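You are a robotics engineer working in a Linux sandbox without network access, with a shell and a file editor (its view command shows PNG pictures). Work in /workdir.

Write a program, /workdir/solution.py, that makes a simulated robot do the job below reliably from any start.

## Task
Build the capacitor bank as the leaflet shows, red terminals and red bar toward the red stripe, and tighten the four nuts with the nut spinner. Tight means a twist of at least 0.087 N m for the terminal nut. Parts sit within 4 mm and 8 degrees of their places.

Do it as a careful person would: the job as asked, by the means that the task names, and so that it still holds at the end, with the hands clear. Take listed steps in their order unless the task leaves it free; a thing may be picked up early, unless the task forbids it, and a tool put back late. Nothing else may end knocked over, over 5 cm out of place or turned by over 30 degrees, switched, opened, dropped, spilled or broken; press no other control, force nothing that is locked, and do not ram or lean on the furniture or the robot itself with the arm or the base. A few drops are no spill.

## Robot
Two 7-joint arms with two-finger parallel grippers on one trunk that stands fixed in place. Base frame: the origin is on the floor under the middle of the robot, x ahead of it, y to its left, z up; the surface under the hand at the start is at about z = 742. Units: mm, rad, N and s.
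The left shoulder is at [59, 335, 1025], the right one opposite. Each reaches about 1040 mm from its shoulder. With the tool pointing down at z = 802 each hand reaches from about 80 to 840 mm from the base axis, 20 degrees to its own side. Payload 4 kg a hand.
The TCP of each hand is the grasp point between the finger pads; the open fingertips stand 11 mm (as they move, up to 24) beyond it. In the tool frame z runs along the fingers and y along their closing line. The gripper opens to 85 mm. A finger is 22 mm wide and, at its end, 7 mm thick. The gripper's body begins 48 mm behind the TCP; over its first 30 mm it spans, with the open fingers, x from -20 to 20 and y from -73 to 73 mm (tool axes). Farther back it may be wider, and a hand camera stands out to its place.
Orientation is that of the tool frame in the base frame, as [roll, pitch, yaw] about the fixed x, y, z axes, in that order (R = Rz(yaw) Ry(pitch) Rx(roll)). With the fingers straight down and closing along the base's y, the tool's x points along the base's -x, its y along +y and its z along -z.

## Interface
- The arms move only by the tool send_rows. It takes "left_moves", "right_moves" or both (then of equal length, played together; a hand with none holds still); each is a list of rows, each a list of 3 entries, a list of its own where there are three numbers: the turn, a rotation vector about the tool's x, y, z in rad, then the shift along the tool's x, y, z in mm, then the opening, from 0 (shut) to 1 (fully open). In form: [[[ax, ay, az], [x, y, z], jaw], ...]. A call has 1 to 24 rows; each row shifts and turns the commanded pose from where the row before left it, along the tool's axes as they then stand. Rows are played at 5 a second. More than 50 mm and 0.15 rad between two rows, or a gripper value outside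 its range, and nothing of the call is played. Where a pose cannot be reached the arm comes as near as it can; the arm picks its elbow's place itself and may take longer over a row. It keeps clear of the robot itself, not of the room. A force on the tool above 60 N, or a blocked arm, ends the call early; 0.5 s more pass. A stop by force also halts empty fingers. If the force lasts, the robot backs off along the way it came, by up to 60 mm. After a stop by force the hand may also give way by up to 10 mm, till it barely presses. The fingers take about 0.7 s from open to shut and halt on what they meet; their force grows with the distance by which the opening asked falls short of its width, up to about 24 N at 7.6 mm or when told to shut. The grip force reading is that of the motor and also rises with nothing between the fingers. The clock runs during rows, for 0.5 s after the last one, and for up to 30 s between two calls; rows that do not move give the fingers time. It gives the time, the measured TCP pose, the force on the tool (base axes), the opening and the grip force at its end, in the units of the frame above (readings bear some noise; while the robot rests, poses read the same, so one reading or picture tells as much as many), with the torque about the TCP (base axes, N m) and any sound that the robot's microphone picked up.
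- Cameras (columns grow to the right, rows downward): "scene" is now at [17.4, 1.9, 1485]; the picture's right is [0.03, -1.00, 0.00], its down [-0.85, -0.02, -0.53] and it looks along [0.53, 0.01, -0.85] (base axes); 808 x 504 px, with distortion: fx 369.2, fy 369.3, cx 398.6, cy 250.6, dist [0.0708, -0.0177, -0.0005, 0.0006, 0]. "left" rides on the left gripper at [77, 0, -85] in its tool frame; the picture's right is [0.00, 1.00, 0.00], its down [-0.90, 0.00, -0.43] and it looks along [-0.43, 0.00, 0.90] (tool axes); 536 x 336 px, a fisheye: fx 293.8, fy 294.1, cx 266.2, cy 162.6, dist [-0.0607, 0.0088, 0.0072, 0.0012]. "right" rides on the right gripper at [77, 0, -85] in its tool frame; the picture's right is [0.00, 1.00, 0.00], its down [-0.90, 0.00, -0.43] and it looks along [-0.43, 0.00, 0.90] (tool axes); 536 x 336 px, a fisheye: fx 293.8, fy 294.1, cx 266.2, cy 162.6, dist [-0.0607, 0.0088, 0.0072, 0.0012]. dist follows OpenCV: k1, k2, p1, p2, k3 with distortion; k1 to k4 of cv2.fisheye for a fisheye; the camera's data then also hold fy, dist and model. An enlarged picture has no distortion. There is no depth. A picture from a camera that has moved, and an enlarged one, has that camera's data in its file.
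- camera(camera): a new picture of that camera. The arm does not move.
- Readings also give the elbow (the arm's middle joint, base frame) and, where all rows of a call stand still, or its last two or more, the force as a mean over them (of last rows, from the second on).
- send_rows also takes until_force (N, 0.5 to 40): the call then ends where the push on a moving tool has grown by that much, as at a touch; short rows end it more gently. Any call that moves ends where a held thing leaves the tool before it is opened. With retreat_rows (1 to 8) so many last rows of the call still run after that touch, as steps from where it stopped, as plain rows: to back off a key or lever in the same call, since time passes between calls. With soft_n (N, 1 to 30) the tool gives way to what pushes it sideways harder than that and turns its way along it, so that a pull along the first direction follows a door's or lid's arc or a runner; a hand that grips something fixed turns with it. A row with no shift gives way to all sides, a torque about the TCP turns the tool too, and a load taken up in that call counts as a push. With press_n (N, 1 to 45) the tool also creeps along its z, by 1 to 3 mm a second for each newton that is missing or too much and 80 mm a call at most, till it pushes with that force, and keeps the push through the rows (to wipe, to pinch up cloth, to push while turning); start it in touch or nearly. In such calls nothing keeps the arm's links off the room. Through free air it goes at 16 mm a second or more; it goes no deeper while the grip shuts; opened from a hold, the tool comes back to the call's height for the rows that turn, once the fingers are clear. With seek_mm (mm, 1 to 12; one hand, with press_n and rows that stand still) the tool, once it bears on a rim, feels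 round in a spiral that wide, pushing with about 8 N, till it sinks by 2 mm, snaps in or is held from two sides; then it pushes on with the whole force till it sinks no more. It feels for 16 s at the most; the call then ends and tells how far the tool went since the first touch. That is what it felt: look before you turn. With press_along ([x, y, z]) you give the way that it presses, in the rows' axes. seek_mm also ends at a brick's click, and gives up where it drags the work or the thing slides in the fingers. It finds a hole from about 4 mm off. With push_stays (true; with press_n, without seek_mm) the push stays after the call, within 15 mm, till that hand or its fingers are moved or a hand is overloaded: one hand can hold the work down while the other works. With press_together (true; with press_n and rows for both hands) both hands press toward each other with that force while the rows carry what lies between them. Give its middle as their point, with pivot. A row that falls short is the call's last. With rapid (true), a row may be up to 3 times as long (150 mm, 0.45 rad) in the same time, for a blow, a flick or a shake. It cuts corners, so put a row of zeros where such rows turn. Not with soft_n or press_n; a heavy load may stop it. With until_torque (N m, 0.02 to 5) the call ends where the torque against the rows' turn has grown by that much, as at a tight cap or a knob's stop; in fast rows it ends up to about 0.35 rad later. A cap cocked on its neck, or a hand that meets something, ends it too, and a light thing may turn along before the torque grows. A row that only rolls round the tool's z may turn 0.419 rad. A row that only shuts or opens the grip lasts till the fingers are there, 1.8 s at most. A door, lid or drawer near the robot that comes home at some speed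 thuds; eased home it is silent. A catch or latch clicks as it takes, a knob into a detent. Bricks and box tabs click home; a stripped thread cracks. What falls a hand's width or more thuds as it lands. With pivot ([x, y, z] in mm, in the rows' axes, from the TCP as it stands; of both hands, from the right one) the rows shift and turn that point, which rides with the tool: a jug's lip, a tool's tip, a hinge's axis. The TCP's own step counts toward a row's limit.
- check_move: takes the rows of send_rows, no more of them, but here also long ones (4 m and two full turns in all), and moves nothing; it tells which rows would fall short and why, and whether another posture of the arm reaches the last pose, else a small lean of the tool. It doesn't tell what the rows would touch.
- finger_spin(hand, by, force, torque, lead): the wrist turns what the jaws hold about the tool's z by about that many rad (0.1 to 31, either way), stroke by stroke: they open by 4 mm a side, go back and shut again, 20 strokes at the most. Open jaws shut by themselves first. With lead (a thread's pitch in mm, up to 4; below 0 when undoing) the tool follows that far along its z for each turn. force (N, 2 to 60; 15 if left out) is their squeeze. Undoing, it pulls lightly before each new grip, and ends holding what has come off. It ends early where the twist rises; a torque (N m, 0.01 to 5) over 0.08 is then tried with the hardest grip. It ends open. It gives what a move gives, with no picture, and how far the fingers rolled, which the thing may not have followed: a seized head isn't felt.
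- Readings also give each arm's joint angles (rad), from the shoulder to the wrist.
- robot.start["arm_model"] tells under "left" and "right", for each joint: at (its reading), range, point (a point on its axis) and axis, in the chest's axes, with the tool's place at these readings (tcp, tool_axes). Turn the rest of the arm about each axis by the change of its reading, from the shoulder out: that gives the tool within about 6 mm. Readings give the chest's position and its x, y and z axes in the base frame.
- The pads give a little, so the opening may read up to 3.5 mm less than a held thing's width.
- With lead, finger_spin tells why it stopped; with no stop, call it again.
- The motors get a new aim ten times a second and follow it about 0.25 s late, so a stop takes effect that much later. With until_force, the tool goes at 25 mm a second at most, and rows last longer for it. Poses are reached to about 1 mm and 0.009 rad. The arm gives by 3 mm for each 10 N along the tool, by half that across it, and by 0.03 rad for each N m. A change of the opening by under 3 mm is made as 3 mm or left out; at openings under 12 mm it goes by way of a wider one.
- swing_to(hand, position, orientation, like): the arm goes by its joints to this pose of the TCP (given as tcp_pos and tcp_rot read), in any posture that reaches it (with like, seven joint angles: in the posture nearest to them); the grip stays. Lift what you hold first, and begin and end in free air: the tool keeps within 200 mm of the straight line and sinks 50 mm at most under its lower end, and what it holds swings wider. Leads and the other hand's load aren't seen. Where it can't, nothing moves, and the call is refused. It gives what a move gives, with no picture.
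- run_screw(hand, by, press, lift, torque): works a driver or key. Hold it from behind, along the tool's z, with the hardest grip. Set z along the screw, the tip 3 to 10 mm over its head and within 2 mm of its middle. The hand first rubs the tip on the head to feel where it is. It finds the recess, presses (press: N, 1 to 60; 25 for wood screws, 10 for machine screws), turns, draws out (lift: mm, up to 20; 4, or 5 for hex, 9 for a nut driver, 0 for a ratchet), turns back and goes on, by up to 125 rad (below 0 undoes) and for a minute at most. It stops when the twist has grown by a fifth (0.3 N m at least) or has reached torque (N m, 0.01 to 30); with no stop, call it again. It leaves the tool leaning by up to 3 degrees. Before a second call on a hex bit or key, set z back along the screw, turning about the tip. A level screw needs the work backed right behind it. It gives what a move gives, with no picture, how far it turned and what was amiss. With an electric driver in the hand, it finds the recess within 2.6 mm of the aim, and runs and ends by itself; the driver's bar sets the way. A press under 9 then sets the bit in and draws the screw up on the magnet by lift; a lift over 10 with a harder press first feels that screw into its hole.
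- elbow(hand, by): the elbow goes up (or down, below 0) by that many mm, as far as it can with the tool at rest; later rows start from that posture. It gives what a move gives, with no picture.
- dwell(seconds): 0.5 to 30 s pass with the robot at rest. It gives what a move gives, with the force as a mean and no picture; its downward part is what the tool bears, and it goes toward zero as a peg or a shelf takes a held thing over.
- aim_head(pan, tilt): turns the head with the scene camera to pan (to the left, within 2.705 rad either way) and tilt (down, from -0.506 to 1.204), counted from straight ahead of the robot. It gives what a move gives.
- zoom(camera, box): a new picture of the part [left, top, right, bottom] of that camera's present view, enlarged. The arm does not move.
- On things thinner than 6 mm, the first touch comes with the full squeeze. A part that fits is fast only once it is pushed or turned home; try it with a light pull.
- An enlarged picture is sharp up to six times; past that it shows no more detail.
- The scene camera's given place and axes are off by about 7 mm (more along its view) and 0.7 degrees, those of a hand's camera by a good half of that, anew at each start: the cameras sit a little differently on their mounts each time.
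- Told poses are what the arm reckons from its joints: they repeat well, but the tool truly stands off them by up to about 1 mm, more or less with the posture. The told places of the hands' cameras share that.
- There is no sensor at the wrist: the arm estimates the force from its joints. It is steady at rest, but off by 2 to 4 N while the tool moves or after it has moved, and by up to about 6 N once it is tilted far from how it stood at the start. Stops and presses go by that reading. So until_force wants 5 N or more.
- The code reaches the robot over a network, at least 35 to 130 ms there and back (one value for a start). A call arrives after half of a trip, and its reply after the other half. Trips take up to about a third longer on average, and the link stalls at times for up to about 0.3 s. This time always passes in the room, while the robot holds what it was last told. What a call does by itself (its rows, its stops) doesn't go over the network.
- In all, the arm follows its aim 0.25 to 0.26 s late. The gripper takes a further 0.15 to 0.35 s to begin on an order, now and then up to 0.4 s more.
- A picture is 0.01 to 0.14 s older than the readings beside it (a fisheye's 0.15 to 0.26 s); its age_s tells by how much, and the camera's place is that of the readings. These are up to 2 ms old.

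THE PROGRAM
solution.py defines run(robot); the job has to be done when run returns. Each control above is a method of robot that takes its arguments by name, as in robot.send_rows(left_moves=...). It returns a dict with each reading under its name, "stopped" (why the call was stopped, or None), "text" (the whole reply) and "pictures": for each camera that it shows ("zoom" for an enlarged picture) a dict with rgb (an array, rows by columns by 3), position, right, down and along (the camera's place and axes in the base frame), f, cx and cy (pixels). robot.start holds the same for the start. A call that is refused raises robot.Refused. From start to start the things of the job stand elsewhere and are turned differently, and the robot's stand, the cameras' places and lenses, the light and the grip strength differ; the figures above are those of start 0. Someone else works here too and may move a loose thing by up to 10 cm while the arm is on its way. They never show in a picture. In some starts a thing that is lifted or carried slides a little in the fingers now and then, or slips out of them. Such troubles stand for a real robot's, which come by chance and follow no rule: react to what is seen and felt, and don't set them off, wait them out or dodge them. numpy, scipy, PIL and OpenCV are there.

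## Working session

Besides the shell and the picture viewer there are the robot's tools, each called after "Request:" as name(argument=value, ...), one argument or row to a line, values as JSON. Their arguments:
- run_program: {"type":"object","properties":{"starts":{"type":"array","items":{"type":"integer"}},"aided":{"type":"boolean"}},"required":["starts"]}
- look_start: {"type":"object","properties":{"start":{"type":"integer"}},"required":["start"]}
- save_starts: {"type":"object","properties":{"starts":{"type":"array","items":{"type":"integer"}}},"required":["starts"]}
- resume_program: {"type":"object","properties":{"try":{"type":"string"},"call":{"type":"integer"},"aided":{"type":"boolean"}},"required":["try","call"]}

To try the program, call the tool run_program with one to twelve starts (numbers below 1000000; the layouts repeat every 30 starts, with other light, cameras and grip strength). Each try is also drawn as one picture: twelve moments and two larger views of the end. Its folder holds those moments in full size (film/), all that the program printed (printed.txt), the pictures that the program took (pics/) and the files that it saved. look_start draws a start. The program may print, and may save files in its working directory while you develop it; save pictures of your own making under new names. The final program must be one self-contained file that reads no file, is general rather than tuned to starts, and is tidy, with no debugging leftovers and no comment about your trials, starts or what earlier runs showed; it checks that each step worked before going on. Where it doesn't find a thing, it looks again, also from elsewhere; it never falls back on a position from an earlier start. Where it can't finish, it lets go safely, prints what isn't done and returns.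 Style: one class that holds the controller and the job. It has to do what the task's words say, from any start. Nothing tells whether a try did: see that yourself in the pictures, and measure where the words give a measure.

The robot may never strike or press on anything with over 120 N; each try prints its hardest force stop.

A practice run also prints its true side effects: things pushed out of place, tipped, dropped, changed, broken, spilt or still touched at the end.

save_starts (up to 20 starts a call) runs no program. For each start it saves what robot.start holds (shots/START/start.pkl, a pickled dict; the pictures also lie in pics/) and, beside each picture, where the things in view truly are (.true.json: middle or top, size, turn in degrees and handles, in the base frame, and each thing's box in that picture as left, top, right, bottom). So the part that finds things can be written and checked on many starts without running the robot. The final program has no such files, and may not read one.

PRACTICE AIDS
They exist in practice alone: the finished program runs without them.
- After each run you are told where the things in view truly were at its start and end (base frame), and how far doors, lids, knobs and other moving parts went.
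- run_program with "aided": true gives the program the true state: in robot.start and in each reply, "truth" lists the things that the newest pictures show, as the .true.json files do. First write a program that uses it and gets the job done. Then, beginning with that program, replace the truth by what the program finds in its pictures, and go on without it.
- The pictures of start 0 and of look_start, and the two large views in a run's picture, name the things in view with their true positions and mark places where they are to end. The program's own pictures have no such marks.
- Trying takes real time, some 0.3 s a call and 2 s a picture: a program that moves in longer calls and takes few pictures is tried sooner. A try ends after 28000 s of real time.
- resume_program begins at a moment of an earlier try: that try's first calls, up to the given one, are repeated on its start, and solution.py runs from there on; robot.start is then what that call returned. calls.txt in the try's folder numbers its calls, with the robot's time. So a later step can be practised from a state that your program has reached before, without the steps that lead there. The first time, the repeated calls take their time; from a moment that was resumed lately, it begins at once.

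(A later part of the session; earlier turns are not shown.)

```bash
cd /workdir; sed -n 860,1290p src/main.py
```

```text
        self.opening[hand] = opening
        self.travel(hand, self.things[name] @ grasp)
        self.move(hand, lifted(self.things[name] @ grasp, over + 20))
        if not self.inspect(hand, name):
            return False
        goal = self.things[name] @ grasp
        self.settle(hand, lifted(goal, over), 0.6)
        if self.lower(hand, goal) < 1.5:
            self.settle(hand, goal, 0.6)
            if max(width - 4.5, width / 2) < self.grip(hand, 0) < width + 2:
                self.homes.setdefault(name, self.things[name])
                self.held[hand] = name, inv(grasp)
                self.move(hand, lifted(self.tool(hand), over + 10), 15)
                return self.check_hold(hand)
            self.grip(hand, opening)
        self.move(hand, lifted(self.tool(hand), over + 10))
        return False

    def holds(self, hand):
        """Whether the fingers still have the thing between them; if not, it counts as loose again."""
        if hand in self.held and self.readings[hand + "_width"] < 0.5 * GRIPS[kind_of(self.held[hand][0])][1]:
            self.things.pop(self.held.pop(hand)[0], None)
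        return hand in self.held

    def check_hold(self, hand):
        """Measures how the held thing sits in the fingers; tells whether it is still there."""
        if not self.holds(hand):
            return False
        name, hold = self.held[hand]
        kind, tool = kind_of(name), self.tool(hand)
        views = [self.look(hand, middle_of(kind, tool @ hold), radius_of(kind) + 12)]
        pads = tool @ frame((0, 0, 12))
        spread, wide_spread, tilts = (1.0, 0.7, 1.0, 0.005, 0.01, 0.02), (2, 1, 3, 0.01, 0.06, 0.03), (0, 0.12, -0.12)
        if kind == "spinner":
            views.append(self.look(hand, place(tool @ hold, (120, 0, 0)), 28))
            spread = wide_spread = (0.3, 0.5, 2, 0.004, 0.02, 0.004)
            tilts = (0, 0.02, -0.02, 0.045, -0.045, 0.07, -0.07)
        pose, agreement, _ = self.fit(views, kind, tool @ hold, spread, (2.5, 1.5, 1, 0.7), axes=pads)
        for slide, tilt in [(slide, tilt) for slide in (0, 4, 8, 13) for tilt in tilts]:
            if agreement < 0.75:
                guess = pads @ frame((0, 0, slide), (0, tilt, 0)) @ inv(pads) @ tool @ hold
                slid = self.fit(views, kind, guess, wide_spread, axes=pads)
                if slid[1] > agreement + 0.08:
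                    pose, agreement, _ = slid
        if agreement > 0.5:
            self.held[hand] = name, inv(tool) @ pose
        return self.holds(hand)

    def let_go(self, hand, opening, rise=40):
        name, hold = self.held.pop(hand)
        self.things[name] = self.tool(hand) @ hold
        self.grip(hand, opening)
        self.move(hand, lifted(self.tool(hand), rise), 15)

    def put_down(self, hand, pose):
        """Lays the held thing on the mat in that pose."""
        self.travel(hand, pose @ inv(self.held[hand][1]))
        self.move(hand, lifted(pose @ inv(self.held[hand][1]), 30))
        if self.check_hold(hand):
            name, hold = self.held[hand]
            self.move(hand, lifted(pose @ inv(hold), 8), 15)
            self.lower(hand, lifted(pose @ inv(hold), -5), 6)
            self.let_go(hand, GRIPS[kind_of(name)][2])

    def fetch(self, name, seats, hands=HANDS):
        """Gets a thing into one of these hands, by way of the mat's middle if only the other hand reaches it.

        Returns the hand and the index of the seat that suits it.
        """
        for _ in range(8):
            seeker = self.find(name)
            ease, hand, grasp, index = self.plan(name, seats, hands)
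            places = self.free_places(name) if ease <= 0 else []
            if places:
                _, hand, grasp, index = self.plan(name, places, HANDS)
            if hand != seeker:
                self.find(name, hand)
            if self.pick(hand, name, grasp):
                if not places:
                    return hand, index
                self.put_down(hand, places[index])
        raise RuntimeError(f"the {name} could not be picked up")

    # Building the bank

    def supports(self, name):
        """The things that a part is set on."""
        kind = kind_of(name)
        return {"capacitor": ["plate"], "barrier": list(CAPACITORS)}.get(kind, ["barrier"])

    def seats(self, name):
        """The poses in which a part sits rightly in the bank."""
        plate = self.things["plate"]
        if name in CAPACITORS:
            return [plate @ flat(RINGS[CAPACITORS.index(name)], 0, PLATE_TOP)]
        height = plate[2, 3] + PLATE_TOP
        if name == "barrier":
            first, second = (self.things[capacitor][:2, 3] for capacitor in CAPACITORS)
            yaw = np.arctan2(*(second - first)[::-1])
            return [flat(*(first + second) / 2, height + CAN_TOP, yaw + turn) for turn in (0, np.pi)]
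        barrier = self.things["barrier"]
        yaw = yaw_of(barrier) + np.pi * (np.cos(yaw_of(barrier) - yaw_of(plate)) < 0) + np.pi * BARS.index(name)
        return [flat(*barrier[:2, 3], height + COLLAR_TOP, yaw) @ flat(0, ROWS[0], 0)]

    def sees(self, hand, goal, names):
        """Measures the named things of the bank from over goal, a little aside so that what is held does not hide them."""
        stations = [goal @ frame(shift) for shift in ((-80, 0, 0), (-50, 70, 0), (-50, -70, 0), (0, 80, 0), (0, -80, 0))]
        missing = list(names)
        for station in sorted(stations, key=lambda pose: self.bearing(hand, pose[:3, 3])[0] > self.reach(self.cruise(hand))):
            self.travel(hand, station)
            missing = [name for name in missing if not self.inspect(hand, name)]
            if not missing:
                return True
        return False

    def aim(self, hand, goal, names):
        if not self.sees(hand, goal, names):
            raise RuntimeError(f"the {' or the '.join(names)} is not seen in its place")

    def insert(self, hand, seat):
        """Lowers the held part into its seat; tells whether it got there."""
        entry = SEATING[kind_of(self.held[hand][0])][0]
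        self.travel(hand, seat @ inv(self.held[hand][1]))
        for _ in range(3):
            self.move(hand, lifted(seat @ inv(self.held[hand][1]), entry + 18), 25)
            if not self.check_hold(hand):
                return False
            goal = seat @ inv(self.held[hand][1])
            self.settle(hand, lifted(goal, entry + 2.5), 0.5)
            if self.lower(hand, lifted(goal, -3)) > 5.5:
                self.play(hand, [self.tool(hand)] * 3, press_n=8, seek_mm=3)
            if self.holds(hand) and self.tool(hand)[2, 3] - goal[2, 3] < 2.5:
                return True
            if not self.holds(hand):
                return False
        return False

    def install(self, name):
        """Takes a part from the mat and sets it into the bank."""
        kind = kind_of(name)
        for _ in range(4):
            hand, index = self.fetch(name, self.seats(name))
            self.aim(hand, self.seats(name)[index] @ inv(self.held[hand][1]), self.supports(name))
            seat = self.seats(name)[index]
            if self.insert(hand, seat):
                self.let_go(hand, SEATING[kind][1])
                self.things[name] = seat
                self.mounted.append(name)
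                if self.inspect(hand, name) or self.sees(hand, self.tool(hand), [name]):
                    return
                self.mounted.remove(name)
            self.lay_aside(hand)
        raise RuntimeError(f"the {name} would not go into its place")

    def lay_aside(self, hand):
        """Lays what the hand may still hold on a free part of the mat."""
        if self.holds(hand):
            name, hold = self.held[hand]
            opening = GRIPS[kind_of(name)][2]
            self.put_down(hand, max(self.free_places(name), key=lambda pose: self.ease(hand, pose @ inv(hold), opening, name)))

    def stud(self, number):
        """The frame on the tip of a stud."""
        return flat(*self.things["barrier"][:2, 3], self.bank[2, 3], yaw_of(self.bank)) @ flat(*STUDS[number], PLATE_TOP + STUD_TOP)

    def wound(self, hand, point, tip):
        """The hand's pose, its wrist wound back for a stroke, in which tip (in the tool's frame) is at point."""
        return downward(*point, self.bearing(hand, point)[1] + WOUND_ROLL) @ frame(-tip)

    def start_nut(self, number):
        """Takes a nut, sets it on its stud and gives it its first turn with the fingers."""
        nut = "nut " + number
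        for _ in range(4):
            hand, _ = self.fetch("nut", [self.stud(number) @ flat(0, 0, 0, yaw) for yaw in (0, np.pi)])
            self.things["stud"] = self.stud(number)
            self.aim(hand, self.wound(hand, self.things["stud"][:3, 3], self.held[hand][1][:3, 3]), ["stud"])
            stud = self.things.pop("stud")[:3, 3]
            self.travel(hand, self.wound(hand, stud, self.held[hand][1][:3, 3]))
            self.move(hand, lifted(self.wound(hand, stud, self.held[hand][1][:3, 3]), 25))
            if not self.check_hold(hand):
                continue
            tip = self.held[hand][1][:3, 3]
            start = self.wound(hand, stud, tip)
            self.settle(hand, lifted(start, 3), 0.5)
            self.lower(hand, lifted(start, -4), 5)
            self.play(hand, [self.turned(hand, start, tip, 0)] * 3, press_n=5)
            opening = SEATING["nut"][1]
            end = max(np.arange(4.7, 5.35, 0.1), key=lambda turn: min(1, self.room(self.turned(hand, start, tip, turn), opening)) + 0.1 * turn)
            self.play(hand, [self.turned(hand, start, tip, turn) for turn in np.linspace(0, end, 23)[1:]], press_n=5)
            if not self.holds(hand):
                continue
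            self.let_go(hand, opening, 30)
            self.things[nut] = flat(*stud - (0, 0, 1), yaw_of(self.things.pop("nut")))
            if self.inspect(hand, nut, 1.0) or self.sees(hand, self.tool(hand), [nut]):
                self.mounted.append(nut)
                return
            del self.things[nut]
        raise RuntimeError("a nut would not start on its stud")

    def turned(self, hand, start, tip, turn, wobble=0.0):
        """The pose start, at the hand's present height, turned about the upright through tip, which circles by wobble."""
        shift = (wobble * np.cos(3.6 * turn), wobble * np.sin(3.6 * turn), self.tool(hand)[2, 3] - start[2, 3])
        return frame(shift) @ start @ frame(tip, (0, 0, turn)) @ frame(-tip)

    def straighten(self, name):
        """Turns a capacitor back in its ring, since turning its nuts drags it clockwise.

        Before the tightening it is set a little the other way; after it only the play of the whole bank is left.
        """
        target, near_enough, most = np.radians((0, 4, 3) if self.tight else (3, 2, 12))
        nuts = ["nut " + number for row in ROWS for number in STUDS if STUDS[number] == (RINGS[CAPACITORS.index(name)], row)]
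        grasps = [downward(0, 0, 62 + fingertip(50), yaw) for yaw in (0, np.pi)]
        hand, grasp = max(((hand, grasp) for hand in HANDS for grasp in grasps), key=lambda option: 0.1 * (option[0] == "left")
                          + self.ease(option[0], self.seats(name)[0] @ option[1], 64, "plate", *self.mounted))
        self.use(hand)
        self.opening[hand] = 64
        for tries_left in (2, 1, 0):
            self.aim(hand, self.seats(name)[0] @ grasp, ["plate"] + nuts)
            first, second = (self.things[nut][:3, 3] for nut in nuts)
            twist = wrap(np.arctan2(*(second - first)[1::-1]) - np.pi / 2 - yaw_of(self.bank))
            if abs(twist - target) < near_enough or (not tries_left and abs(twist) < np.radians(7.5)):
                return
            if tries_left:
                middle = flat(*(first + second)[:2] / 2, self.bank[2, 3] + PLATE_TOP, yaw_of(self.bank))
                before, after = (middle @ flat(0, 0, 0, half * np.clip(twist - target, -most, most)) @ grasp for half in (0.5, -0.5))
                self.travel(hand, before)
                self.settle(hand, lifted(before, 45), 0.6)
                if self.lower(hand, before) < 1.5:
                    self.settle(hand, before, 0.5)
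                    self.grip(hand, 0)
                    self.play(hand, self.line(hand, after, turn=0.03))
                    self.grip(hand, 64)
                self.move(hand, lifted(self.tool(hand), 55), 15)
        raise RuntimeError(f"the {name} stands turned in its ring")

    # The nut spinner

    def handover_pose(self, server):
        """The serving hand's pose while the spinner, socket down, changes hands."""
        return downward(*HANDOVER, SIDE[server] * np.radians(100)) @ frame(turn=(0, -np.pi / 2, 0))

    def raise_server(self, server, back):
        """Turns the serving hand level, that many mm behind the place of the handover."""
        pose = self.handover_pose(server) @ frame((0, 0, -back))
        self.use(server)
        self.travel(server, pose @ frame(turn=(0, np.pi / 2, 0)))
        self.move(server, pose)

    def lower_server(self, server):
        """Turns the serving hand down again."""
        pose = self.handover_pose(server) @ frame(turn=(0, np.pi / 2, 0))
        self.move(server, frame(self.tool(server)[:3, 3], turn_of(pose)))

    def drives(self, hand):
        """Whether the hand holds the spinner by its handle."""
        return self.holds(hand) and self.held[hand][0] == "spinner" and self.held[hand][1][2, 0] > 0.7

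    def hand_over(self, taker, grasp, width):
        """Shuts the taker's fingers on the spinner; only if they have it, the other hand lets go and draws back."""
        giver = other_hand(taker)
        taken = abs(self.grip(taker, 0) - width) < 4
        if taken:
            self.held[taker] = self.held.pop(giver)[0], inv(grasp)
        free = giver if taken else taker
        self.grip(free, 56)
        self.move(free, self.tool(free) @ frame((0, 0, -70)), 20)
        if not taken:
            raise RuntimeError("the spinner did not change hands")

    def take_spinner(self, driver):
        """Has the other hand pick the spinner up and hold it upright, and takes its handle from behind."""
        server = other_hand(driver)
        self.fetch("spinner", [self.handover_pose(server) @ frame(turn=(0, np.pi / 2, 0)) @ inv(grasp_on("spinner", 0))], [server])
        self.raise_server(server, 0)
        if not self.check_hold(server):
            raise RuntimeError("the spinner has slipped out")
        spinner = self.tool(server) @ self.held[server][1]
        grasp = min((DRIVING_GRASP @ flat(0, 0, 0, turn) for turn in (0, np.pi)),
                    key=lambda option: abs(self.roll(driver, spinner @ option)))
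        self.opening[driver] = 56
        views = []
        for turn in (-SIDE[driver] * np.pi / 2, 0):
            self.travel(driver, spinner @ grasp @ flat(0, 0, -75, turn) @ frame((45, 0, 0)))
            views.append(self.look(driver, middle_of("spinner", spinner), 90))
        spinner = self.fit(views, "spinner", spinner, (2, 2, 2, 0, 0.02, 0.02))[0]
        self.move(driver, spinner @ grasp @ frame((0, 0, -75)))
        self.lower(driver, spinner @ grasp)
        self.settle(driver, spinner @ grasp, 0.6)
        self.hand_over(driver, grasp, HANDLE_WIDTH)
        self.park(driver)
        self.lower_server(server)
        self.park(server)

    def return_spinner(self, driver):
        """Hands the spinner back to the other hand, which lays it where it lay."""
        server, grasp = other_hand(driver), grasp_on("spinner", 0)
        self.opening[server] = 56
        self.raise_server(server, 70)
        self.travel(driver, self.handover_pose(server) @ inv(grasp) @ inv(self.held[driver][1]))
        if not self.check_hold(driver):
            raise RuntimeError("the spinner has slipped out")
        self.move(driver, self.handover_pose(server) @ inv(grasp) @ inv(self.held[driver][1]))
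        self.lower(server, self.handover_pose(server))
        self.move(server, self.handover_pose(server))
        self.hand_over(server, grasp, GRIPS["spinner"][1])
        self.park(driver)
        self.lower_server(server)
        self.put_down(server, self.homes["spinner"])

    def twist(self, hand):
        return self.readings[hand + "_wrist_torque"][2]

    def stroke(self, hand, start, tip, wobble, idle):
        """Sets the socket on the nut, turns it until the stroke ends or the nut is tight, and lifts it off.

        The socket circles as it turns, to find the nut's flats. idle gathers what the twist reads without a load.
        Tells whether the nut is tight.
        """
        idle.append(self.twist(hand))
        self.lower(hand, lifted(start, -11), 5)
        idle.append(self.twist(hand))
        turn, tight = 0.0, False
        for _ in range(4):
            if tight or turn > STROKE - 0.3 or not self.holds(hand):
                break
            turns = np.linspace(turn, STROKE, 2 + int((STROKE - turn) / 0.25))[1:]
            stopped = self.play(hand, [self.turned(hand, start, tip, each, wobble) for each in turns], press_n=4, until_torque=0.22)
            turn = (yaw_of(start) - yaw_of(self.tool(hand)) + 0.3) % (2 * np.pi) - 0.3
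            twists = []
            while stopped and not tight and turn < STROKE + 0.2 and (len(twists) < 4 or np.mean(twists[-4:]) > 0.03):
                turn += 0.06
                self.play(hand, [self.turned(hand, start, tip, turn)] * 2, press_n=15)
                twists.append(self.twist(hand) - np.mean(idle))
                tight = len(twists) > 1 and sum(twists[-6:]) > (TIGHT - 0.02) * len(twists[-6:]) + 0.12
        unwound = self.turned(hand, start, tip, turn - 0.25)
        clear = start[2, 3] + 4 - unwound[2, 3]
        self.play(hand, [lifted(unwound, min(rise, clear)) for rise in (0.5, 1, 4, 8, 12, 18)])
        idle.append(self.twist(hand))
        if not self.holds(hand):
            raise RuntimeError("the spinner has slipped out")
        if not tight:
            self.follow(hand, [self.turned(hand, start, tip, each) for each in np.linspace(turn - 0.25, 0, 16)[1:]])
        return tight

    def tighten(self, hand, number):
        """Runs a started nut down with the spinner until it is tight, looking again at nut and socket every few strokes."""
        nut, idle = "nut " + number, []
        for _ in range(8):
            tip = place(self.held[hand][1], (SPINNER_TIP, 0, 0))
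            self.aim(hand, self.wound(hand, place(self.things[nut], (0, 0, NUT_HEIGHT)), tip), [nut])
            if not self.check_hold(hand):
                raise RuntimeError("the spinner has slipped out")
            tip = place(self.held[hand][1], (SPINNER_TIP, 0, 0))
            start = self.wound(hand, place(self.things[nut], (0, 0, NUT_HEIGHT)), tip)
            self.travel(hand, start)
            self.move(hand, lifted(start, 15))
            for wobble in (0.5, 1.0, 1.5):
                if self.stroke(hand, start, tip, wobble, idle):
                    self.tight.append(number)
                    return
        raise RuntimeError("a nut would not get tight")

    def tighten_nuts(self):
        """Tightens the nuts that are not tight yet, and lays the spinner back."""
        driver = "left" if self.bearing("left", self.bank[:3, 3])[0] < 590 else min(HANDS, key=lambda hand: self.bearing(hand, self.bank[:3, 3])[0])
        if len(self.tight) < len(STUDS):
            self.take_spinner(driver)
            for number in STUDS:
                if number not in self.tight:
                    self.tighten(driver, number)
            self.return_spinner(driver)
        for _ in range(3):
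            self.find("spinner")
            miss = inv(self.homes["spinner"]) @ self.things["spinner"]
            if norm(miss[:3, 3]) < 25 and abs(yaw_of(miss)) < 0.25:
                return
            self.put_down(self.fetch("spinner", [self.homes["spinner"]])[0], self.homes["spinner"])
        raise RuntimeError("the spinner is not back in its place")

    # The job

    def prepare(self):
        """Looks over the table and fits both hands' cameras to the empty plate."""
        self.survey()
        for hand in reversed(HANDS):
            self.find("plate", hand)

    def clear_hands(self):
        """Lays down whatever the hands hold and takes them aside."""
        for hand in sorted(HANDS, key=lambda each: self.tool(each)[2, 2]):
            if self.tool(hand)[2, 2] > -0.9:
                self.lower_server(hand)
            self.park(hand)
        for hand in HANDS:
            if self.drives(hand):
                self.return_spinner(hand)
            elif self.holds(hand):
                self.survey()
                self.lay_aside(hand)
        for hand in HANDS:
            self.park(hand)

    def attempt(self, step, *arguments):
        """Tries a step up to three times, starting afresh after each trouble; tells whether it worked."""
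        for trial in range(3):
            try:
                if trial:
                    self.clear_hands()
                    self.find("plate")
                step(*arguments)
                return True
            except (RuntimeError, self.robot.Refused) as trouble:
                print("Trouble:", trouble)
        return False

    def work(self):
        steps = [("finding the plate", self.prepare)]
        steps += [(f"mounting the {name}", self.install, name) for name in CAPACITORS + ("barrier",) + BARS]
        steps += [(f"starting nut {number}", self.start_nut, number) for number in STUDS]
        straightening = [(f"straightening the {name}", self.straighten, name) for name in CAPACITORS]
        steps += straightening + [("tightening the nuts and laying the spinner back", self.tighten_nuts)] + straightening
        while steps and self.attempt(*steps[0][1:]):
            steps.pop(0)
        undone = [step[0] for step in steps] + ([] if self.attempt(self.clear_hands) else ["clearing the hands"])
        print("Not done: " + "; ".join(undone) if undone else "The bank is built and its four nuts are tight.")


def run(robot):
    Builder(robot).work()
```

```bash
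cd /workdir; cat dev/hook.py dev/x7.py dev/x6.py dev/t.py dev/mock.py
```

```text
import pickle,time,traceback,os,glob,sys
np.set_printoptions(precision=2,suppress=True,linewidth=220)
T0=real();LIMIT=6600
import warnings;warnings.simplefilter('ignore')
class Spy:
    def __init__(s,r,n=0): s._r=r;s.start=r.start;s.Refused=r.Refused;s.n=n;s.t=0
    def __getattr__(s,k):
        f=getattr(s._r,k)
        def g(**a):
            if real()-T0>LIMIT: raise SystemError('real-time limit of the trial')
            r=f(**a);s.last=r;s.n+=1;s.t=r.get('t',s.t)
            if not QUIET and ((r.get('stopped') and 'until_force' not in a and 'until_torque' not in a) or k in('finger_spin','run_screw') or any(x in a for x in('seek_mm',))):
                print(f'   [{s.n}] {k}',{x:y for x,y in a.items() if 'moves' not in x},'=>',[l for l in r['text'].split('\n') if not l.startswith(('left','right','t:','chest','head'))])
            return r
        return g
def P6(T): return '(%.1f %.1f %.1f | %.1f %.1f %.1f)'%(*T[:3,3],*np.degrees(Rotation.from_matrix(T[:3,:3]).as_euler('xyz')))
def overlay(v,kind,pose,blockers=(),sc=2):
    P,px,n,c=Builder.find_edges(v,kind,pose,0.7,list(blockers)+v.get('gripper',[]))
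    im=cv2.resize(np.clip(v['rgb'][...,::-1]*100,0,255).astype(np.uint8),None,fx=sc,fy=sc,interpolation=cv2.INTER_CUBIC)
    u=project(v,place(pose,P));m=abs(((u-px)*n).sum(1))
    for a,cc,mm in zip(u,c,m): cv2.circle(im,tuple(int(x) for x in np.round((a+.5)*sc-.5)),2,(0,255,0) if cc>.3 and mm<.45 else (255,0,255),-1)
    return cv2.resize(im,None,fx=1/sc,fy=1/sc,interpolation=cv2.INTER_AREA)
def slim(v): return {k:(x.astype(np.float16) if k=='rgb' else x) for k,x in v.items() if k not in('maps','smooth')}
_fit=Builder.fit
def fit(self,views,kind,guess,spread,spans=(4,2,1,.7),blockers=(),camera_spread=(0,)*6,axes=None):
    r=_fit(self,views,kind,guess,spread,spans,blockers,camera_spread,axes);n=self.robot.n
    who=sys._getframe(1).f_code.co_name
    if r[1]>BEST.get(f'f{n:04d}_{kind.replace(" ","")}',-1)+.02: print(f'   [{n}] fit {kind} q={r[1]:.2f} {P6(r[0])} d={P6(inv(guess)@r[0])}'+(f' mount {P6(r[2])}' if any(camera_spread) else ''))
    tag=f'f{n:04d}_{kind.replace(" ","")}'
    if r[1]<=BEST.get(tag,-1): return r
    BEST[tag]=r[1]
    v=dict(views[-1],camera=views[-1]['camera']@r[2])
    cv2.imwrite(tag+'.jpg',overlay(v,kind,r[0],blockers))
    if SAVEFITS and (r[1]<.75 or any(camera_spread)): pickle.dump(([slim(v) for v in views],kind,guess,spread,spans,blockers,camera_spread,r,axes),open(tag+'.pkl','wb'))
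    return r
Builder.fit=fit
def trace(name):
    f=getattr(Builder,name)
    def g(self,*a,**k):
        d=lambda x:P6(x) if isinstance(x,np.ndarray) and x.shape==(4,4) else '%.2f'%x if isinstance(x,float) else '['+', '.join(map(d,x))+']' if isinstance(x,(tuple,list)) else str(x)
        r=f(self,*a,**k)
        if name=='lower' and sys._getframe(1).f_code.co_name=='stroke': return r
        h=a[0] if a and isinstance(a[0],str) and a[0] in HANDS else None
        if name=='plan': a=a[:1]
        if name=='attempt': a=(a[0].__name__,)+a[1:]
        print(f'[{self.robot.n} t{self.robot.t:.0f} r{real()-T0:.0f}] {name}',*[d(x) for x in a if not isinstance(x,dict)],'->',d(r),*(['F',self.readings[h+'_force'],'w',self.readings[h+'_width']] if h and name in('lower','grip') else [P6(self.held[h][1]),*([place(self.held[h][1],(134.3,0,0))] if self.held[h][0]=='spinner' else [])] if name=='check_hold' and r else []))
        return r
    setattr(Builder,name,g)
for _n in('survey','sight','calibrate','plan','pick','lower','grip','check_hold','let_go','insert','install','start_nut','put_down','take_spinner','tighten','return_spinner','straighten','hand_over','sees','fetch','attempt'):
    if hasattr(Builder,_n): trace(_n)
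BEST={};SAVEFITS=True;QUIET=False
def mark(b,tag=''):
    b.call('dwell',seconds=.5)
    d={k:v for k,v in b.__dict__.items() if k not in('robot','readings')}
    if d.get('overview'): d['overview']=slim(d['overview'])
    pickle.dump(d,open(f'state{b.robot.n}.pkl','wb'));print(f'=== MARK {tag} call {b.robot.n} t {b.robot.t}')
def begin(robot,resume=None):
    if robot.start['t']<1: return Builder(Spy(robot))
    run_,n=resume
    b=Builder.__new__(Builder);b.__dict__.update(pickle.load(open(glob.glob(f'/workdir/runs/{run_}*/state{n}.pkl')[0],'rb')))
    if b.overview: b.overview['rgb']=b.overview['rgb'].astype(np.float32)
    b.robot=Spy(robot,n);b.readings=robot.start;return b
def snap(b,cam,tag,point=None,radius=60):
    v=b.look(cam,point,radius) if cam in HANDS else b.zoom('scene',point)
    cv2.imwrite(f's{b.robot.n:04d}_{tag}.png',np.clip(v['rgb'][...,::-1]*100,0,255).astype(np.uint8));pickle.dump(slim(v),open(f's{b.robot.n:04d}_{tag}.pkl','wb'));return v
def scenebox(b,P,w=70):
    u=project(b.overview,P);L=b.lens['scene'];c=(u-b.overview['centre'])/b.overview['f'];c=c*(1+.07*(c@c))*L['f']+[L['cx'],L['cy']]
    return [c[0]-w,c[1]-w*.62,c[0]+w,c[1]+w*.62]
def st(b,h,tag,ref=np.eye(4)):
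    r=b.readings;print(f'[{b.robot.n} t{b.robot.t:.0f}] {tag}',P6(inv(ref)@b.tool(h)),'F',r[h+'_force'],'T',r[h+'_wrist_torque'],'w',r[h+'_width'],'q',r[h+'_joint angles'])
def truth(b,word='nut'):
    t=b.robot.last.get('truth') if hasattr(b.robot,'last') else None
    if isinstance(t,dict): t=t.get('things',t)
    if t: print('      truth',[(x['name'][-8:],x.get('centre'),x.get('yaw')) for x in t if any(w in x['name'] for w in word.split('|'))])
def ticket():
    for i in range(99):
        try: os.close(os.open(f'/workdir/dev/tickets/{i}',os.O_CREAT|os.O_EXCL));return i
        except FileExistsError: pass
def tr(b):
    t=b.readings.get('truth') or [];t=t.get('things',t) if isinstance(t,dict) else t
    sh={'capacitor clamp plate':'P','brown stud capacitor':'C','cream insulating barrier':'B','red bus bar':'r','blue bus bar':'b','terminal nut':'n','nut spinner':'s'}
    return ' '.join('%s(%d,%d,%d|%d)'%(sh[x['name']],*x['centre'],x.get('yaw',0)) for x in t if x['name'] in sh and (x['name']!='terminal nut' or x['centre'][2]>800))
def said(b): return [l[:60] for l in b.readings['text'].split('\n') if not l.startswith(('left','right','t:','chest','head'))]
_stroke=Builder.stroke
def stroke(self,hand,start,tip,wobble,idle):
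    log=[];play=self.play
    def spy(h,poses,**o):
        s=play(h,poses,**o);r=self.readings;z=(place(self.tool(h),tip)-place(start,tip))
        if o.get('press_n')==15: log.append('%.2f'%(self.twist(h)-np.mean(idle)))
        elif o: log.append('%s(%.1f %.1f %.1f)%s'%('L' if 'until_force' in o else 'T',*z,'@%.2f!'%((yaw_of(start)-yaw_of(self.tool(h))+.3)%(2*np.pi)-.3) if s and 'press_n' in o else ''))
        return s
    self.play=spy
    try: r=_stroke(self,hand,start,tip,wobble,idle)
    finally:
        del self.play
        print(f'[{self.robot.n} t{self.robot.t:.0f} r{real()-T0:.0f}] stroke w{wobble}',*log,'idle %.2f'%np.mean(idle),'elbow',self.readings[hand+'_elbow'],tr(self))
    return r
Builder.stroke=stroke

_attempt=Builder.attempt
def attempt(self,step,*a):
    r=_attempt(self,step,*a);mark(self,step.__name__+' '+' '.join(a));return r
Builder.attempt=attempt
def run(robot):
    print('began at',T0)
    try: begin(robot).work()
    except Exception: traceback.print_exc(file=sys.stdout)
def run(robot):
    b=begin(robot,('012',371));h='left';b.bank=b.things['plate'];b.tight=[];b.homes={'spinner':b.things['spinner']}
    for k in('stud 1','stud 2'): b.things.pop(k,None)
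    try:
        T=b.tool(h)@frame(turn=(0,0,-.25));b.play(h,[lifted(T,z) for z in(1,4,8,12,20,30)])
        b.tighten(h,'1');print(tr(b))
        b.return_spinner(h);mark(b,'returned')
        for n in '34': b.start_nut(n);print(tr(b))
        for c in CAPACITORS: b.straighten(c);print(tr(b))
    except Exception: traceback.print_exc(file=sys.stdout)
import sys,pickle,glob,numpy as np,cv2,time
sys.path[:0]=['/workdir','/workdir/src']
from mont import mont
from main import *
np.set_printoptions(precision=2,suppress=True,linewidth=200)
def logs(pat='00[78]*'):
    return {f.split('/')[-2]:pickle.load(open(f,'rb')) for f in sorted(glob.glob(f'/workdir/runs/{pat}/log.pkl'))}
KN={'capacitor clamp plate':'plate','brown stud capacitor':'capacitor','cream insulating barrier':'barrier','red bus bar':'red bar','blue bus bar':'blue bar','wooden peg holder':'holder','nut spinner':'spinner','capacitor bank leaflet':'leaflet','terminal nut':'nut'}
def blank():
    b=Builder.__new__(Builder);b.gain={};b.correction={};return b
def bal(v):
    v=dict(v)
    if v['rgb'].dtype==np.uint8: v['rgb']=blank().balanced('x',v['rgb'])
    return v
def truepose(t):
    k=KN[t['name']];T=flat(*t['centre'][:2],t['foot_top_z'][0],np.radians(t['yaw']))
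    if k=='leaflet': T=T@flat(0,-96,0)
    if k=='spinner': T=T@flat(-19.5,0,14.5)
    return T
def show(v): return np.clip(v['rgb'][...,::-1]*100,0,255).astype(np.uint8)
def rdtool(rd,h): return frame(rd[h+'_tcp_pos'],Rotation.from_euler('xyz',rd[h+'_tcp_rot']).as_rotvec())
def overlay(v,kind,pose,blockers=(),sc=2,crop=True):
    P,px,n,c=Builder.find_edges(v,kind,pose,0.7,list(blockers)+v.get('gripper',[]))
    im=cv2.resize(show(v),None,fx=sc,fy=sc,interpolation=cv2.INTER_CUBIC);u=project(v,place(pose,P))
    m=abs(((u-px)*n).sum(1))
    for a,cc,mm in zip(u,c,m): cv2.circle(im,tuple(int(x) for x in np.round((a+.5)*sc-.5)),1+(sc>1),(0,255,0) if cc>.3 and mm<.45 else (255,0,255),-1)
    if crop and len(u):
        c=(u.min(0)+u.max(0))/2*sc;h=(u.max(0)-u.min(0)).max()*sc/2+25
        im=cv2.getRectSubPix(im,(int(2*h),int(2*h)),tuple(map(float,c)));im=cv2.resize(im,(400,400),interpolation=cv2.INTER_AREA)
    return im
def ld(run,name):
    a=list(pickle.load(open(sorted(glob.glob(f'/workdir/runs/{run}*/{name}*.pkl'))[0],'rb')))
    for v in a[0]: v['rgb']=v['rgb'].astype(np.float32)
    return a
def lds(run,name):
    v=pickle.load(open(sorted(glob.glob(f'/workdir/runs/{run}*/{name}*.pkl'))[0],'rb'));v['rgb']=v['rgb'].astype(np.float32);return v
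def P6(T): return '(%.2f %.2f %.2f | %.2f %.2f %.2f)'%(*T[:3,3],*np.degrees(Rotation.from_matrix(T[:3,:3]).as_euler('xyz')))
from t import *
import main
class Refused(Exception): pass
class R:
    Refused=Refused
    def __init__(s):
        s.T={'left':downward(478,259,1083,np.pi),'right':downward(440,-135,1050,np.pi)};s.w={h:85. for h in HANDS};s.n=0;s.tw=0;s.b=None;s.start=s.rd();s.start['pictures']={}
    def rd(s,stop=None):
        s.n+=1;r={'stopped':stop}
        for h in HANDS:
            r[h+'_tcp_pos']=s.T[h][:3,3]+np.random.randn(3)*.1;r[h+'_tcp_rot']=Rotation.from_matrix(s.T[h][:3,:3]).as_euler('xyz');r[h+'_width']=s.w[h];r[h+'_wrist_torque']=[0,0,s.tw]
        return r
    def send_rows(s,left_moves=None,right_moves=None,**o):
        h,rows=('left',left_moves) if left_moves else('right',right_moves);assert 1<=len(rows)<=24
        stop=None;s.tw=s.tw+.015 if o.get('press_n')==15 else 0
        for i,(a,t,j) in enumerate(rows):
            assert norm(t)<=50 and 0<=j<=1 and(norm(a)<=.15 or norm(a[:2])<1e-6 and norm(a)<.419),(a,t)
            s.T[h]=s.T[h]@frame(t,a)
            if j>0: s.w[h]=j*85
            elif s.w[h]>getattr(s,'cw'+h,0)+3 or getattr(s,'o'+h,1)>0: s.w[h]=s.width(h);setattr(s,'cw'+h,s.w[h])
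            setattr(s,'o'+h,j)
            if 'until_torque' in o and i==8 and np.random.rand()<.3: stop='torque';break
        return s.rd(stop)
    def width(s,h):
        P=s.T[h][:3,3]
        if P[2]>1000: return 29.3 if P[2]>1060 else 27.2
        return GRIPS[kind_of(min((n for n in s.b.things if kind_of(n) in GRIPS),key=lambda n:norm((s.b.things[n]@grasp_on(kind_of(n),0))[:3,3]-P)))][1]
    def swing_to(s,hand,position,orientation,like):
        s.T[hand]=frame(position,Rotation.from_euler('xyz',orientation).as_rotvec());return s.rd()
    def dwell(s,seconds): return s.rd()
    def aim_head(s,**a): return s.rd()
W={'plate':flat(435,51,742,-1.62),'holder':flat(551,106,742,-1.38),'spinner':flat(486,-267,742,.2)@lying('spinner'),'barrier':flat(400,-120,742,1),'red bar':flat(560,-60,742,2),'blue bar':flat(330,200,742,2),'capacitor 1':flat(320,-30,742,0),'capacitor 2':flat(500,250,742,1),'leaflet':flat(700,0,742,-1.57)}
class B(Builder):
    def survey(s):
        for n in s.loose(): s.note(n,s.things.get(n,W[n]))
    def sight(s,h,n,p): s.use(h);s.travel(h,s.above(h,p,CRUISE,0));return True
    def look(s,*a): return {}
    def fit(s,v,k,g,*a,**kw): return g,.9,np.eye(4)
    def measure(s,h,n,v,slack=2):
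        if n=='nut 1' and len(s.tight)==4 and not hasattr(s,'x'): s.x=1;s.things[n]=frame((0,2,0))@s.things[n];s.back=1
        elif n=='nut 1' and getattr(s,'back',0): s.back=0;s.things[n]=frame((0,-2,0))@s.things[n];print('straightened')
        return True
r=R();b=r.b=B(r);b.work();print(r.n,b.tight,b.mounted)
```

```bash
cd /workdir; head -qn1 runs/018*/printed.txt; for s in 60 61 63 65 71 72 2 4; do echo == $s; grep -E "MARK|Trouble|Not done|Traceback|left the tool|slip" runs/018_start$s/printed.txt | cut -c1-200; done; ls runs/018_start60 | grep -v '^f0\|^f1'
```

```text
began at 12002.87
began at 11961.64
began at 12006.28
began at 11961.64
began at 11961.65
began at 11961.85
began at 12006.08
began at 12006.1
== 60
=== MARK prepare  call 59 t 121.7
=== MARK g capacitor 1 call 92 t 171.3
=== MARK g capacitor 2 call 124 t 221.3
   [142] swing_to {'hand': 'left', 'position': [385.99188093861454, 81.44168286023441, 952.0], 'orientation': [3.141592653589793, 0.0, -0.4786643934456456], 'like': [0.6595767531884671, 0.346726592400
Trouble: the left arm was stopped (stopped (left hand): the held thing left the tool; the commanded pose is now the measured one)
Trouble: the capacitor 1 or the capacitor 2 is not seen in its place
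=== MARK g barrier call 251 t 419.3
=== MARK g red bar call 320 t 524.7
=== MARK g blue bar call 354 t 564.9
=== MARK g 1 call 392 t 621.3
=== MARK g 2 call 434 t 685.5
=== MARK g 3 call 479 t 750.4
=== MARK g 4 call 525 t 815.1
=== MARK g capacitor 1 call 553 t 849.5
=== MARK g capacitor 2 call 584 t 881.2
Trouble: row 4 steps farther than a row can; nothing moved
Trouble: row 4 steps farther than a row can; nothing moved
Trouble: row 4 steps farther than a row can; nothing moved
=== MARK tighten_nuts  call 925 t 1618.0
=== MARK clear_hands  call 959 t 1705.4
Not done: tightening the nuts and laying the spinner back; straightening the capacitor 1; straightening the capacitor 2
== 61
=== MARK prepare  call 59 t 125.0
=== MARK g capacitor 1 call 102 t 201.3
   [120] send_rows {} => ['stopped in row 4 (left hand): the held thing left the tool; the commanded pose is now the measured one']
Trouble: the left hand did not arrive (stopped in row 4 (left hand): the held thing left the tool; the commanded pose is now the measured one)
Trouble: the plate is not seen in its place
=== MARK g capacitor 2 call 232 t 420.4
=== MARK g barrier call 269 t 464.4
=== MARK g red bar call 302 t 519.4
=== MARK g blue bar call 341 t 570.2
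=== MARK g 1 call 380 t 628.2
=== MARK g 2 call 418 t 691.8
=== MARK g 3 call 458 t 757.6
=== MARK g 4 call 503 t 827.4
=== MARK g capacitor 1 call 568 t 906.9
=== MARK g capacitor 2 call 594 t 936.8
Trouble: row 6 steps farther than a row can; nothing moved
Trouble: row 5 steps farther than a row can; nothing moved
   [1146] send_rows {} => ['stopped in row 6 (right hand): the held thing left the tool; the commanded pose is now the measured one']
Trouble: the right hand did not arrive (stopped in row 6 (right hand): the held thing left the tool; the commanded pose is now the measured one)
=== MARK tighten_nuts  call 1147 t 2181.3
=== MARK clear_hands  call 1150 t 2189.6
Not done: tightening the nuts and laying the spinner back; straightening the capacitor 1; straightening the capacitor 2
== 63
=== MARK prepare  call 59 t 114.3
=== MARK g capacitor 1 call 93 t 166.7
=== MARK g capacitor 2 call 128 t 213.2
=== MARK g barrier call 173 t 274.6
   [193] send_rows {} => ['stopped in row 5 (left hand): the held thing left the tool; the commanded pose is now the measured one']
Trouble: the left hand did not arrive (stopped in row 5 (left hand): the held thing left the tool; the commanded pose is now the measured one)
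   [221] send_rows {} => ['stopped in row 4 (left hand): the held thing left the tool; the commanded pose is now the measured one']
Trouble: the left hand did not arrive (stopped in row 4 (left hand): the held thing left the tool; the commanded pose is now the measured one)
Trouble: the red bar is nowhere to be seen
=== MARK g red bar call 310 t 515.8
=== MARK clear_hands  call 313 t 521.2
Not done: mounting the red bar; mounting the blue bar; starting nut 1; starting nut 2; starting nut 3; starting nut 4; straightening the capacitor 1; straightening the capacitor 2; tightening the nuts
== 65
=== MARK prepare  call 59 t 116.9
=== MARK g capacitor 1 call 94 t 158.0
=== MARK g capacitor 2 call 132 t 205.0
=== MARK g barrier call 176 t 268.9
=== MARK g red bar call 214 t 323.1
=== MARK g blue bar call 249 t 379.8
=== MARK g 1 call 289 t 455.4
=== MARK g 2 call 332 t 521.4
=== MARK g 3 call 375 t 586.5
=== MARK g 4 call 437 t 674.7
Trouble: the plate or the nut 1 or the nut 4 is not seen in its place
Trouble: the plate or the nut 1 or the nut 4 is not seen in its place
Trouble: the plate or the nut 1 or the nut 4 is not seen in its place
=== MARK g capacitor 1 call 536 t 819.5
=== MARK clear_hands  call 539 t 834.9
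Not done: straightening the capacitor 1; straightening the capacitor 2; tightening the nuts and laying the spinner back; straightening the capacitor 1; straightening the capacitor 2
== 71
=== MARK prepare  call 59 t 120.5
=== MARK g capacitor 1 call 93 t 170.1
=== MARK g capacitor 2 call 125 t 219.5
=== MARK g barrier call 171 t 285.3
Trouble: the left hand did not arrive (out of reach)
Trouble: the left hand did not arrive (out of reach)
Trouble: the left hand did not arrive (out of reach)
=== MARK g red bar call 293 t 482.4
=== MARK clear_hands  call 296 t 491.9
Not done: mounting the red bar; mounting the blue bar; starting nut 1; starting nut 2; starting nut 3; starting nut 4; straightening the capacitor 1; straightening the capacitor 2; tightening the nuts
== 72
=== MARK prepare  call 59 t 122.2
=== MARK g capacitor 1 call 101 t 180.3
=== MARK g capacitor 2 call 135 t 229.3
=== MARK g barrier call 177 t 299.8
Trouble: the red bar could not be picked up
Trouble: the red bar could not be picked up
Trouble: the left hand did not arrive (out of reach)
=== MARK g red bar call 549 t 857.6
Trouble: the left hand did not arrive (out of reach)
Trouble: the left hand did not arrive (out of reach)
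Trouble: the left hand did not arrive (out of reach)
=== MARK clear_hands  call 553 t 861.4
Not done: mounting the red bar; mounting the blue bar; starting nut 1; starting nut 2; starting nut 3; starting nut 4; straightening the capacitor 1; straightening the capacitor 2; tightening the nuts
== 2
=== MARK prepare  call 59 t 120.2
=== MARK g capacitor 1 call 91 t 166.0
=== MARK g capacitor 2 call 127 t 211.6
=== MARK g barrier call 164 t 251.0
=== MARK g red bar call 197 t 294.9
=== MARK g blue bar call 230 t 359.1
=== MARK g 1 call 267 t 412.5
   [292] send_rows {} => ['heard: thud', 'stopped in row 4 (left hand): the held thing left the tool; the commanded pose is now the measured one']
Trouble: the left hand did not arrive (stopped in row 4 (left hand): the held thing left the tool; the commanded pose is now the measured one)
=== MARK g 2 call 340 t 515.6
=== MARK g 3 call 396 t 594.0
=== MARK g 4 call 451 t 667.1
=== MARK g capacitor 1 call 478 t 707.1
=== MARK g capacitor 2 call 528 t 762.0
Trouble: the spinner is nowhere to be seen
Trouble: the nut 1 is not seen in its place
Trouble: the nut 1 is not seen in its place
=== MARK tighten_nuts  call 846 t 1296.1
=== MARK clear_hands  call 880 t 1369.6
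Not done: tightening the nuts and laying the spinner back; straightening the capacitor 1; straightening the capacitor 2
== 4
Trouble: it found no way there; nothing moved
Trouble: it found no way there; nothing moved
Trouble: it found no way there; nothing moved
=== MARK prepare  call 51 t 130.1
=== MARK clear_hands  call 54 t 138.0
Not done: finding the plate; mounting the capacitor 1; mounting the capacitor 2; mounting the barrier; mounting the red bar; mounting the blue bar; starting nut 1; starting nut 2; starting nut 3; star
calls.txt
film
film.png
pics
printed.txt
solution.py
state124.pkl
state251.pkl
state320.pkl
state354.pkl
state392.pkl
state434.pkl
state479.pkl
state525.pkl
state553.pkl
state584.pkl
state59.pkl
state92.pkl
state925.pkl
state959.pkl
```

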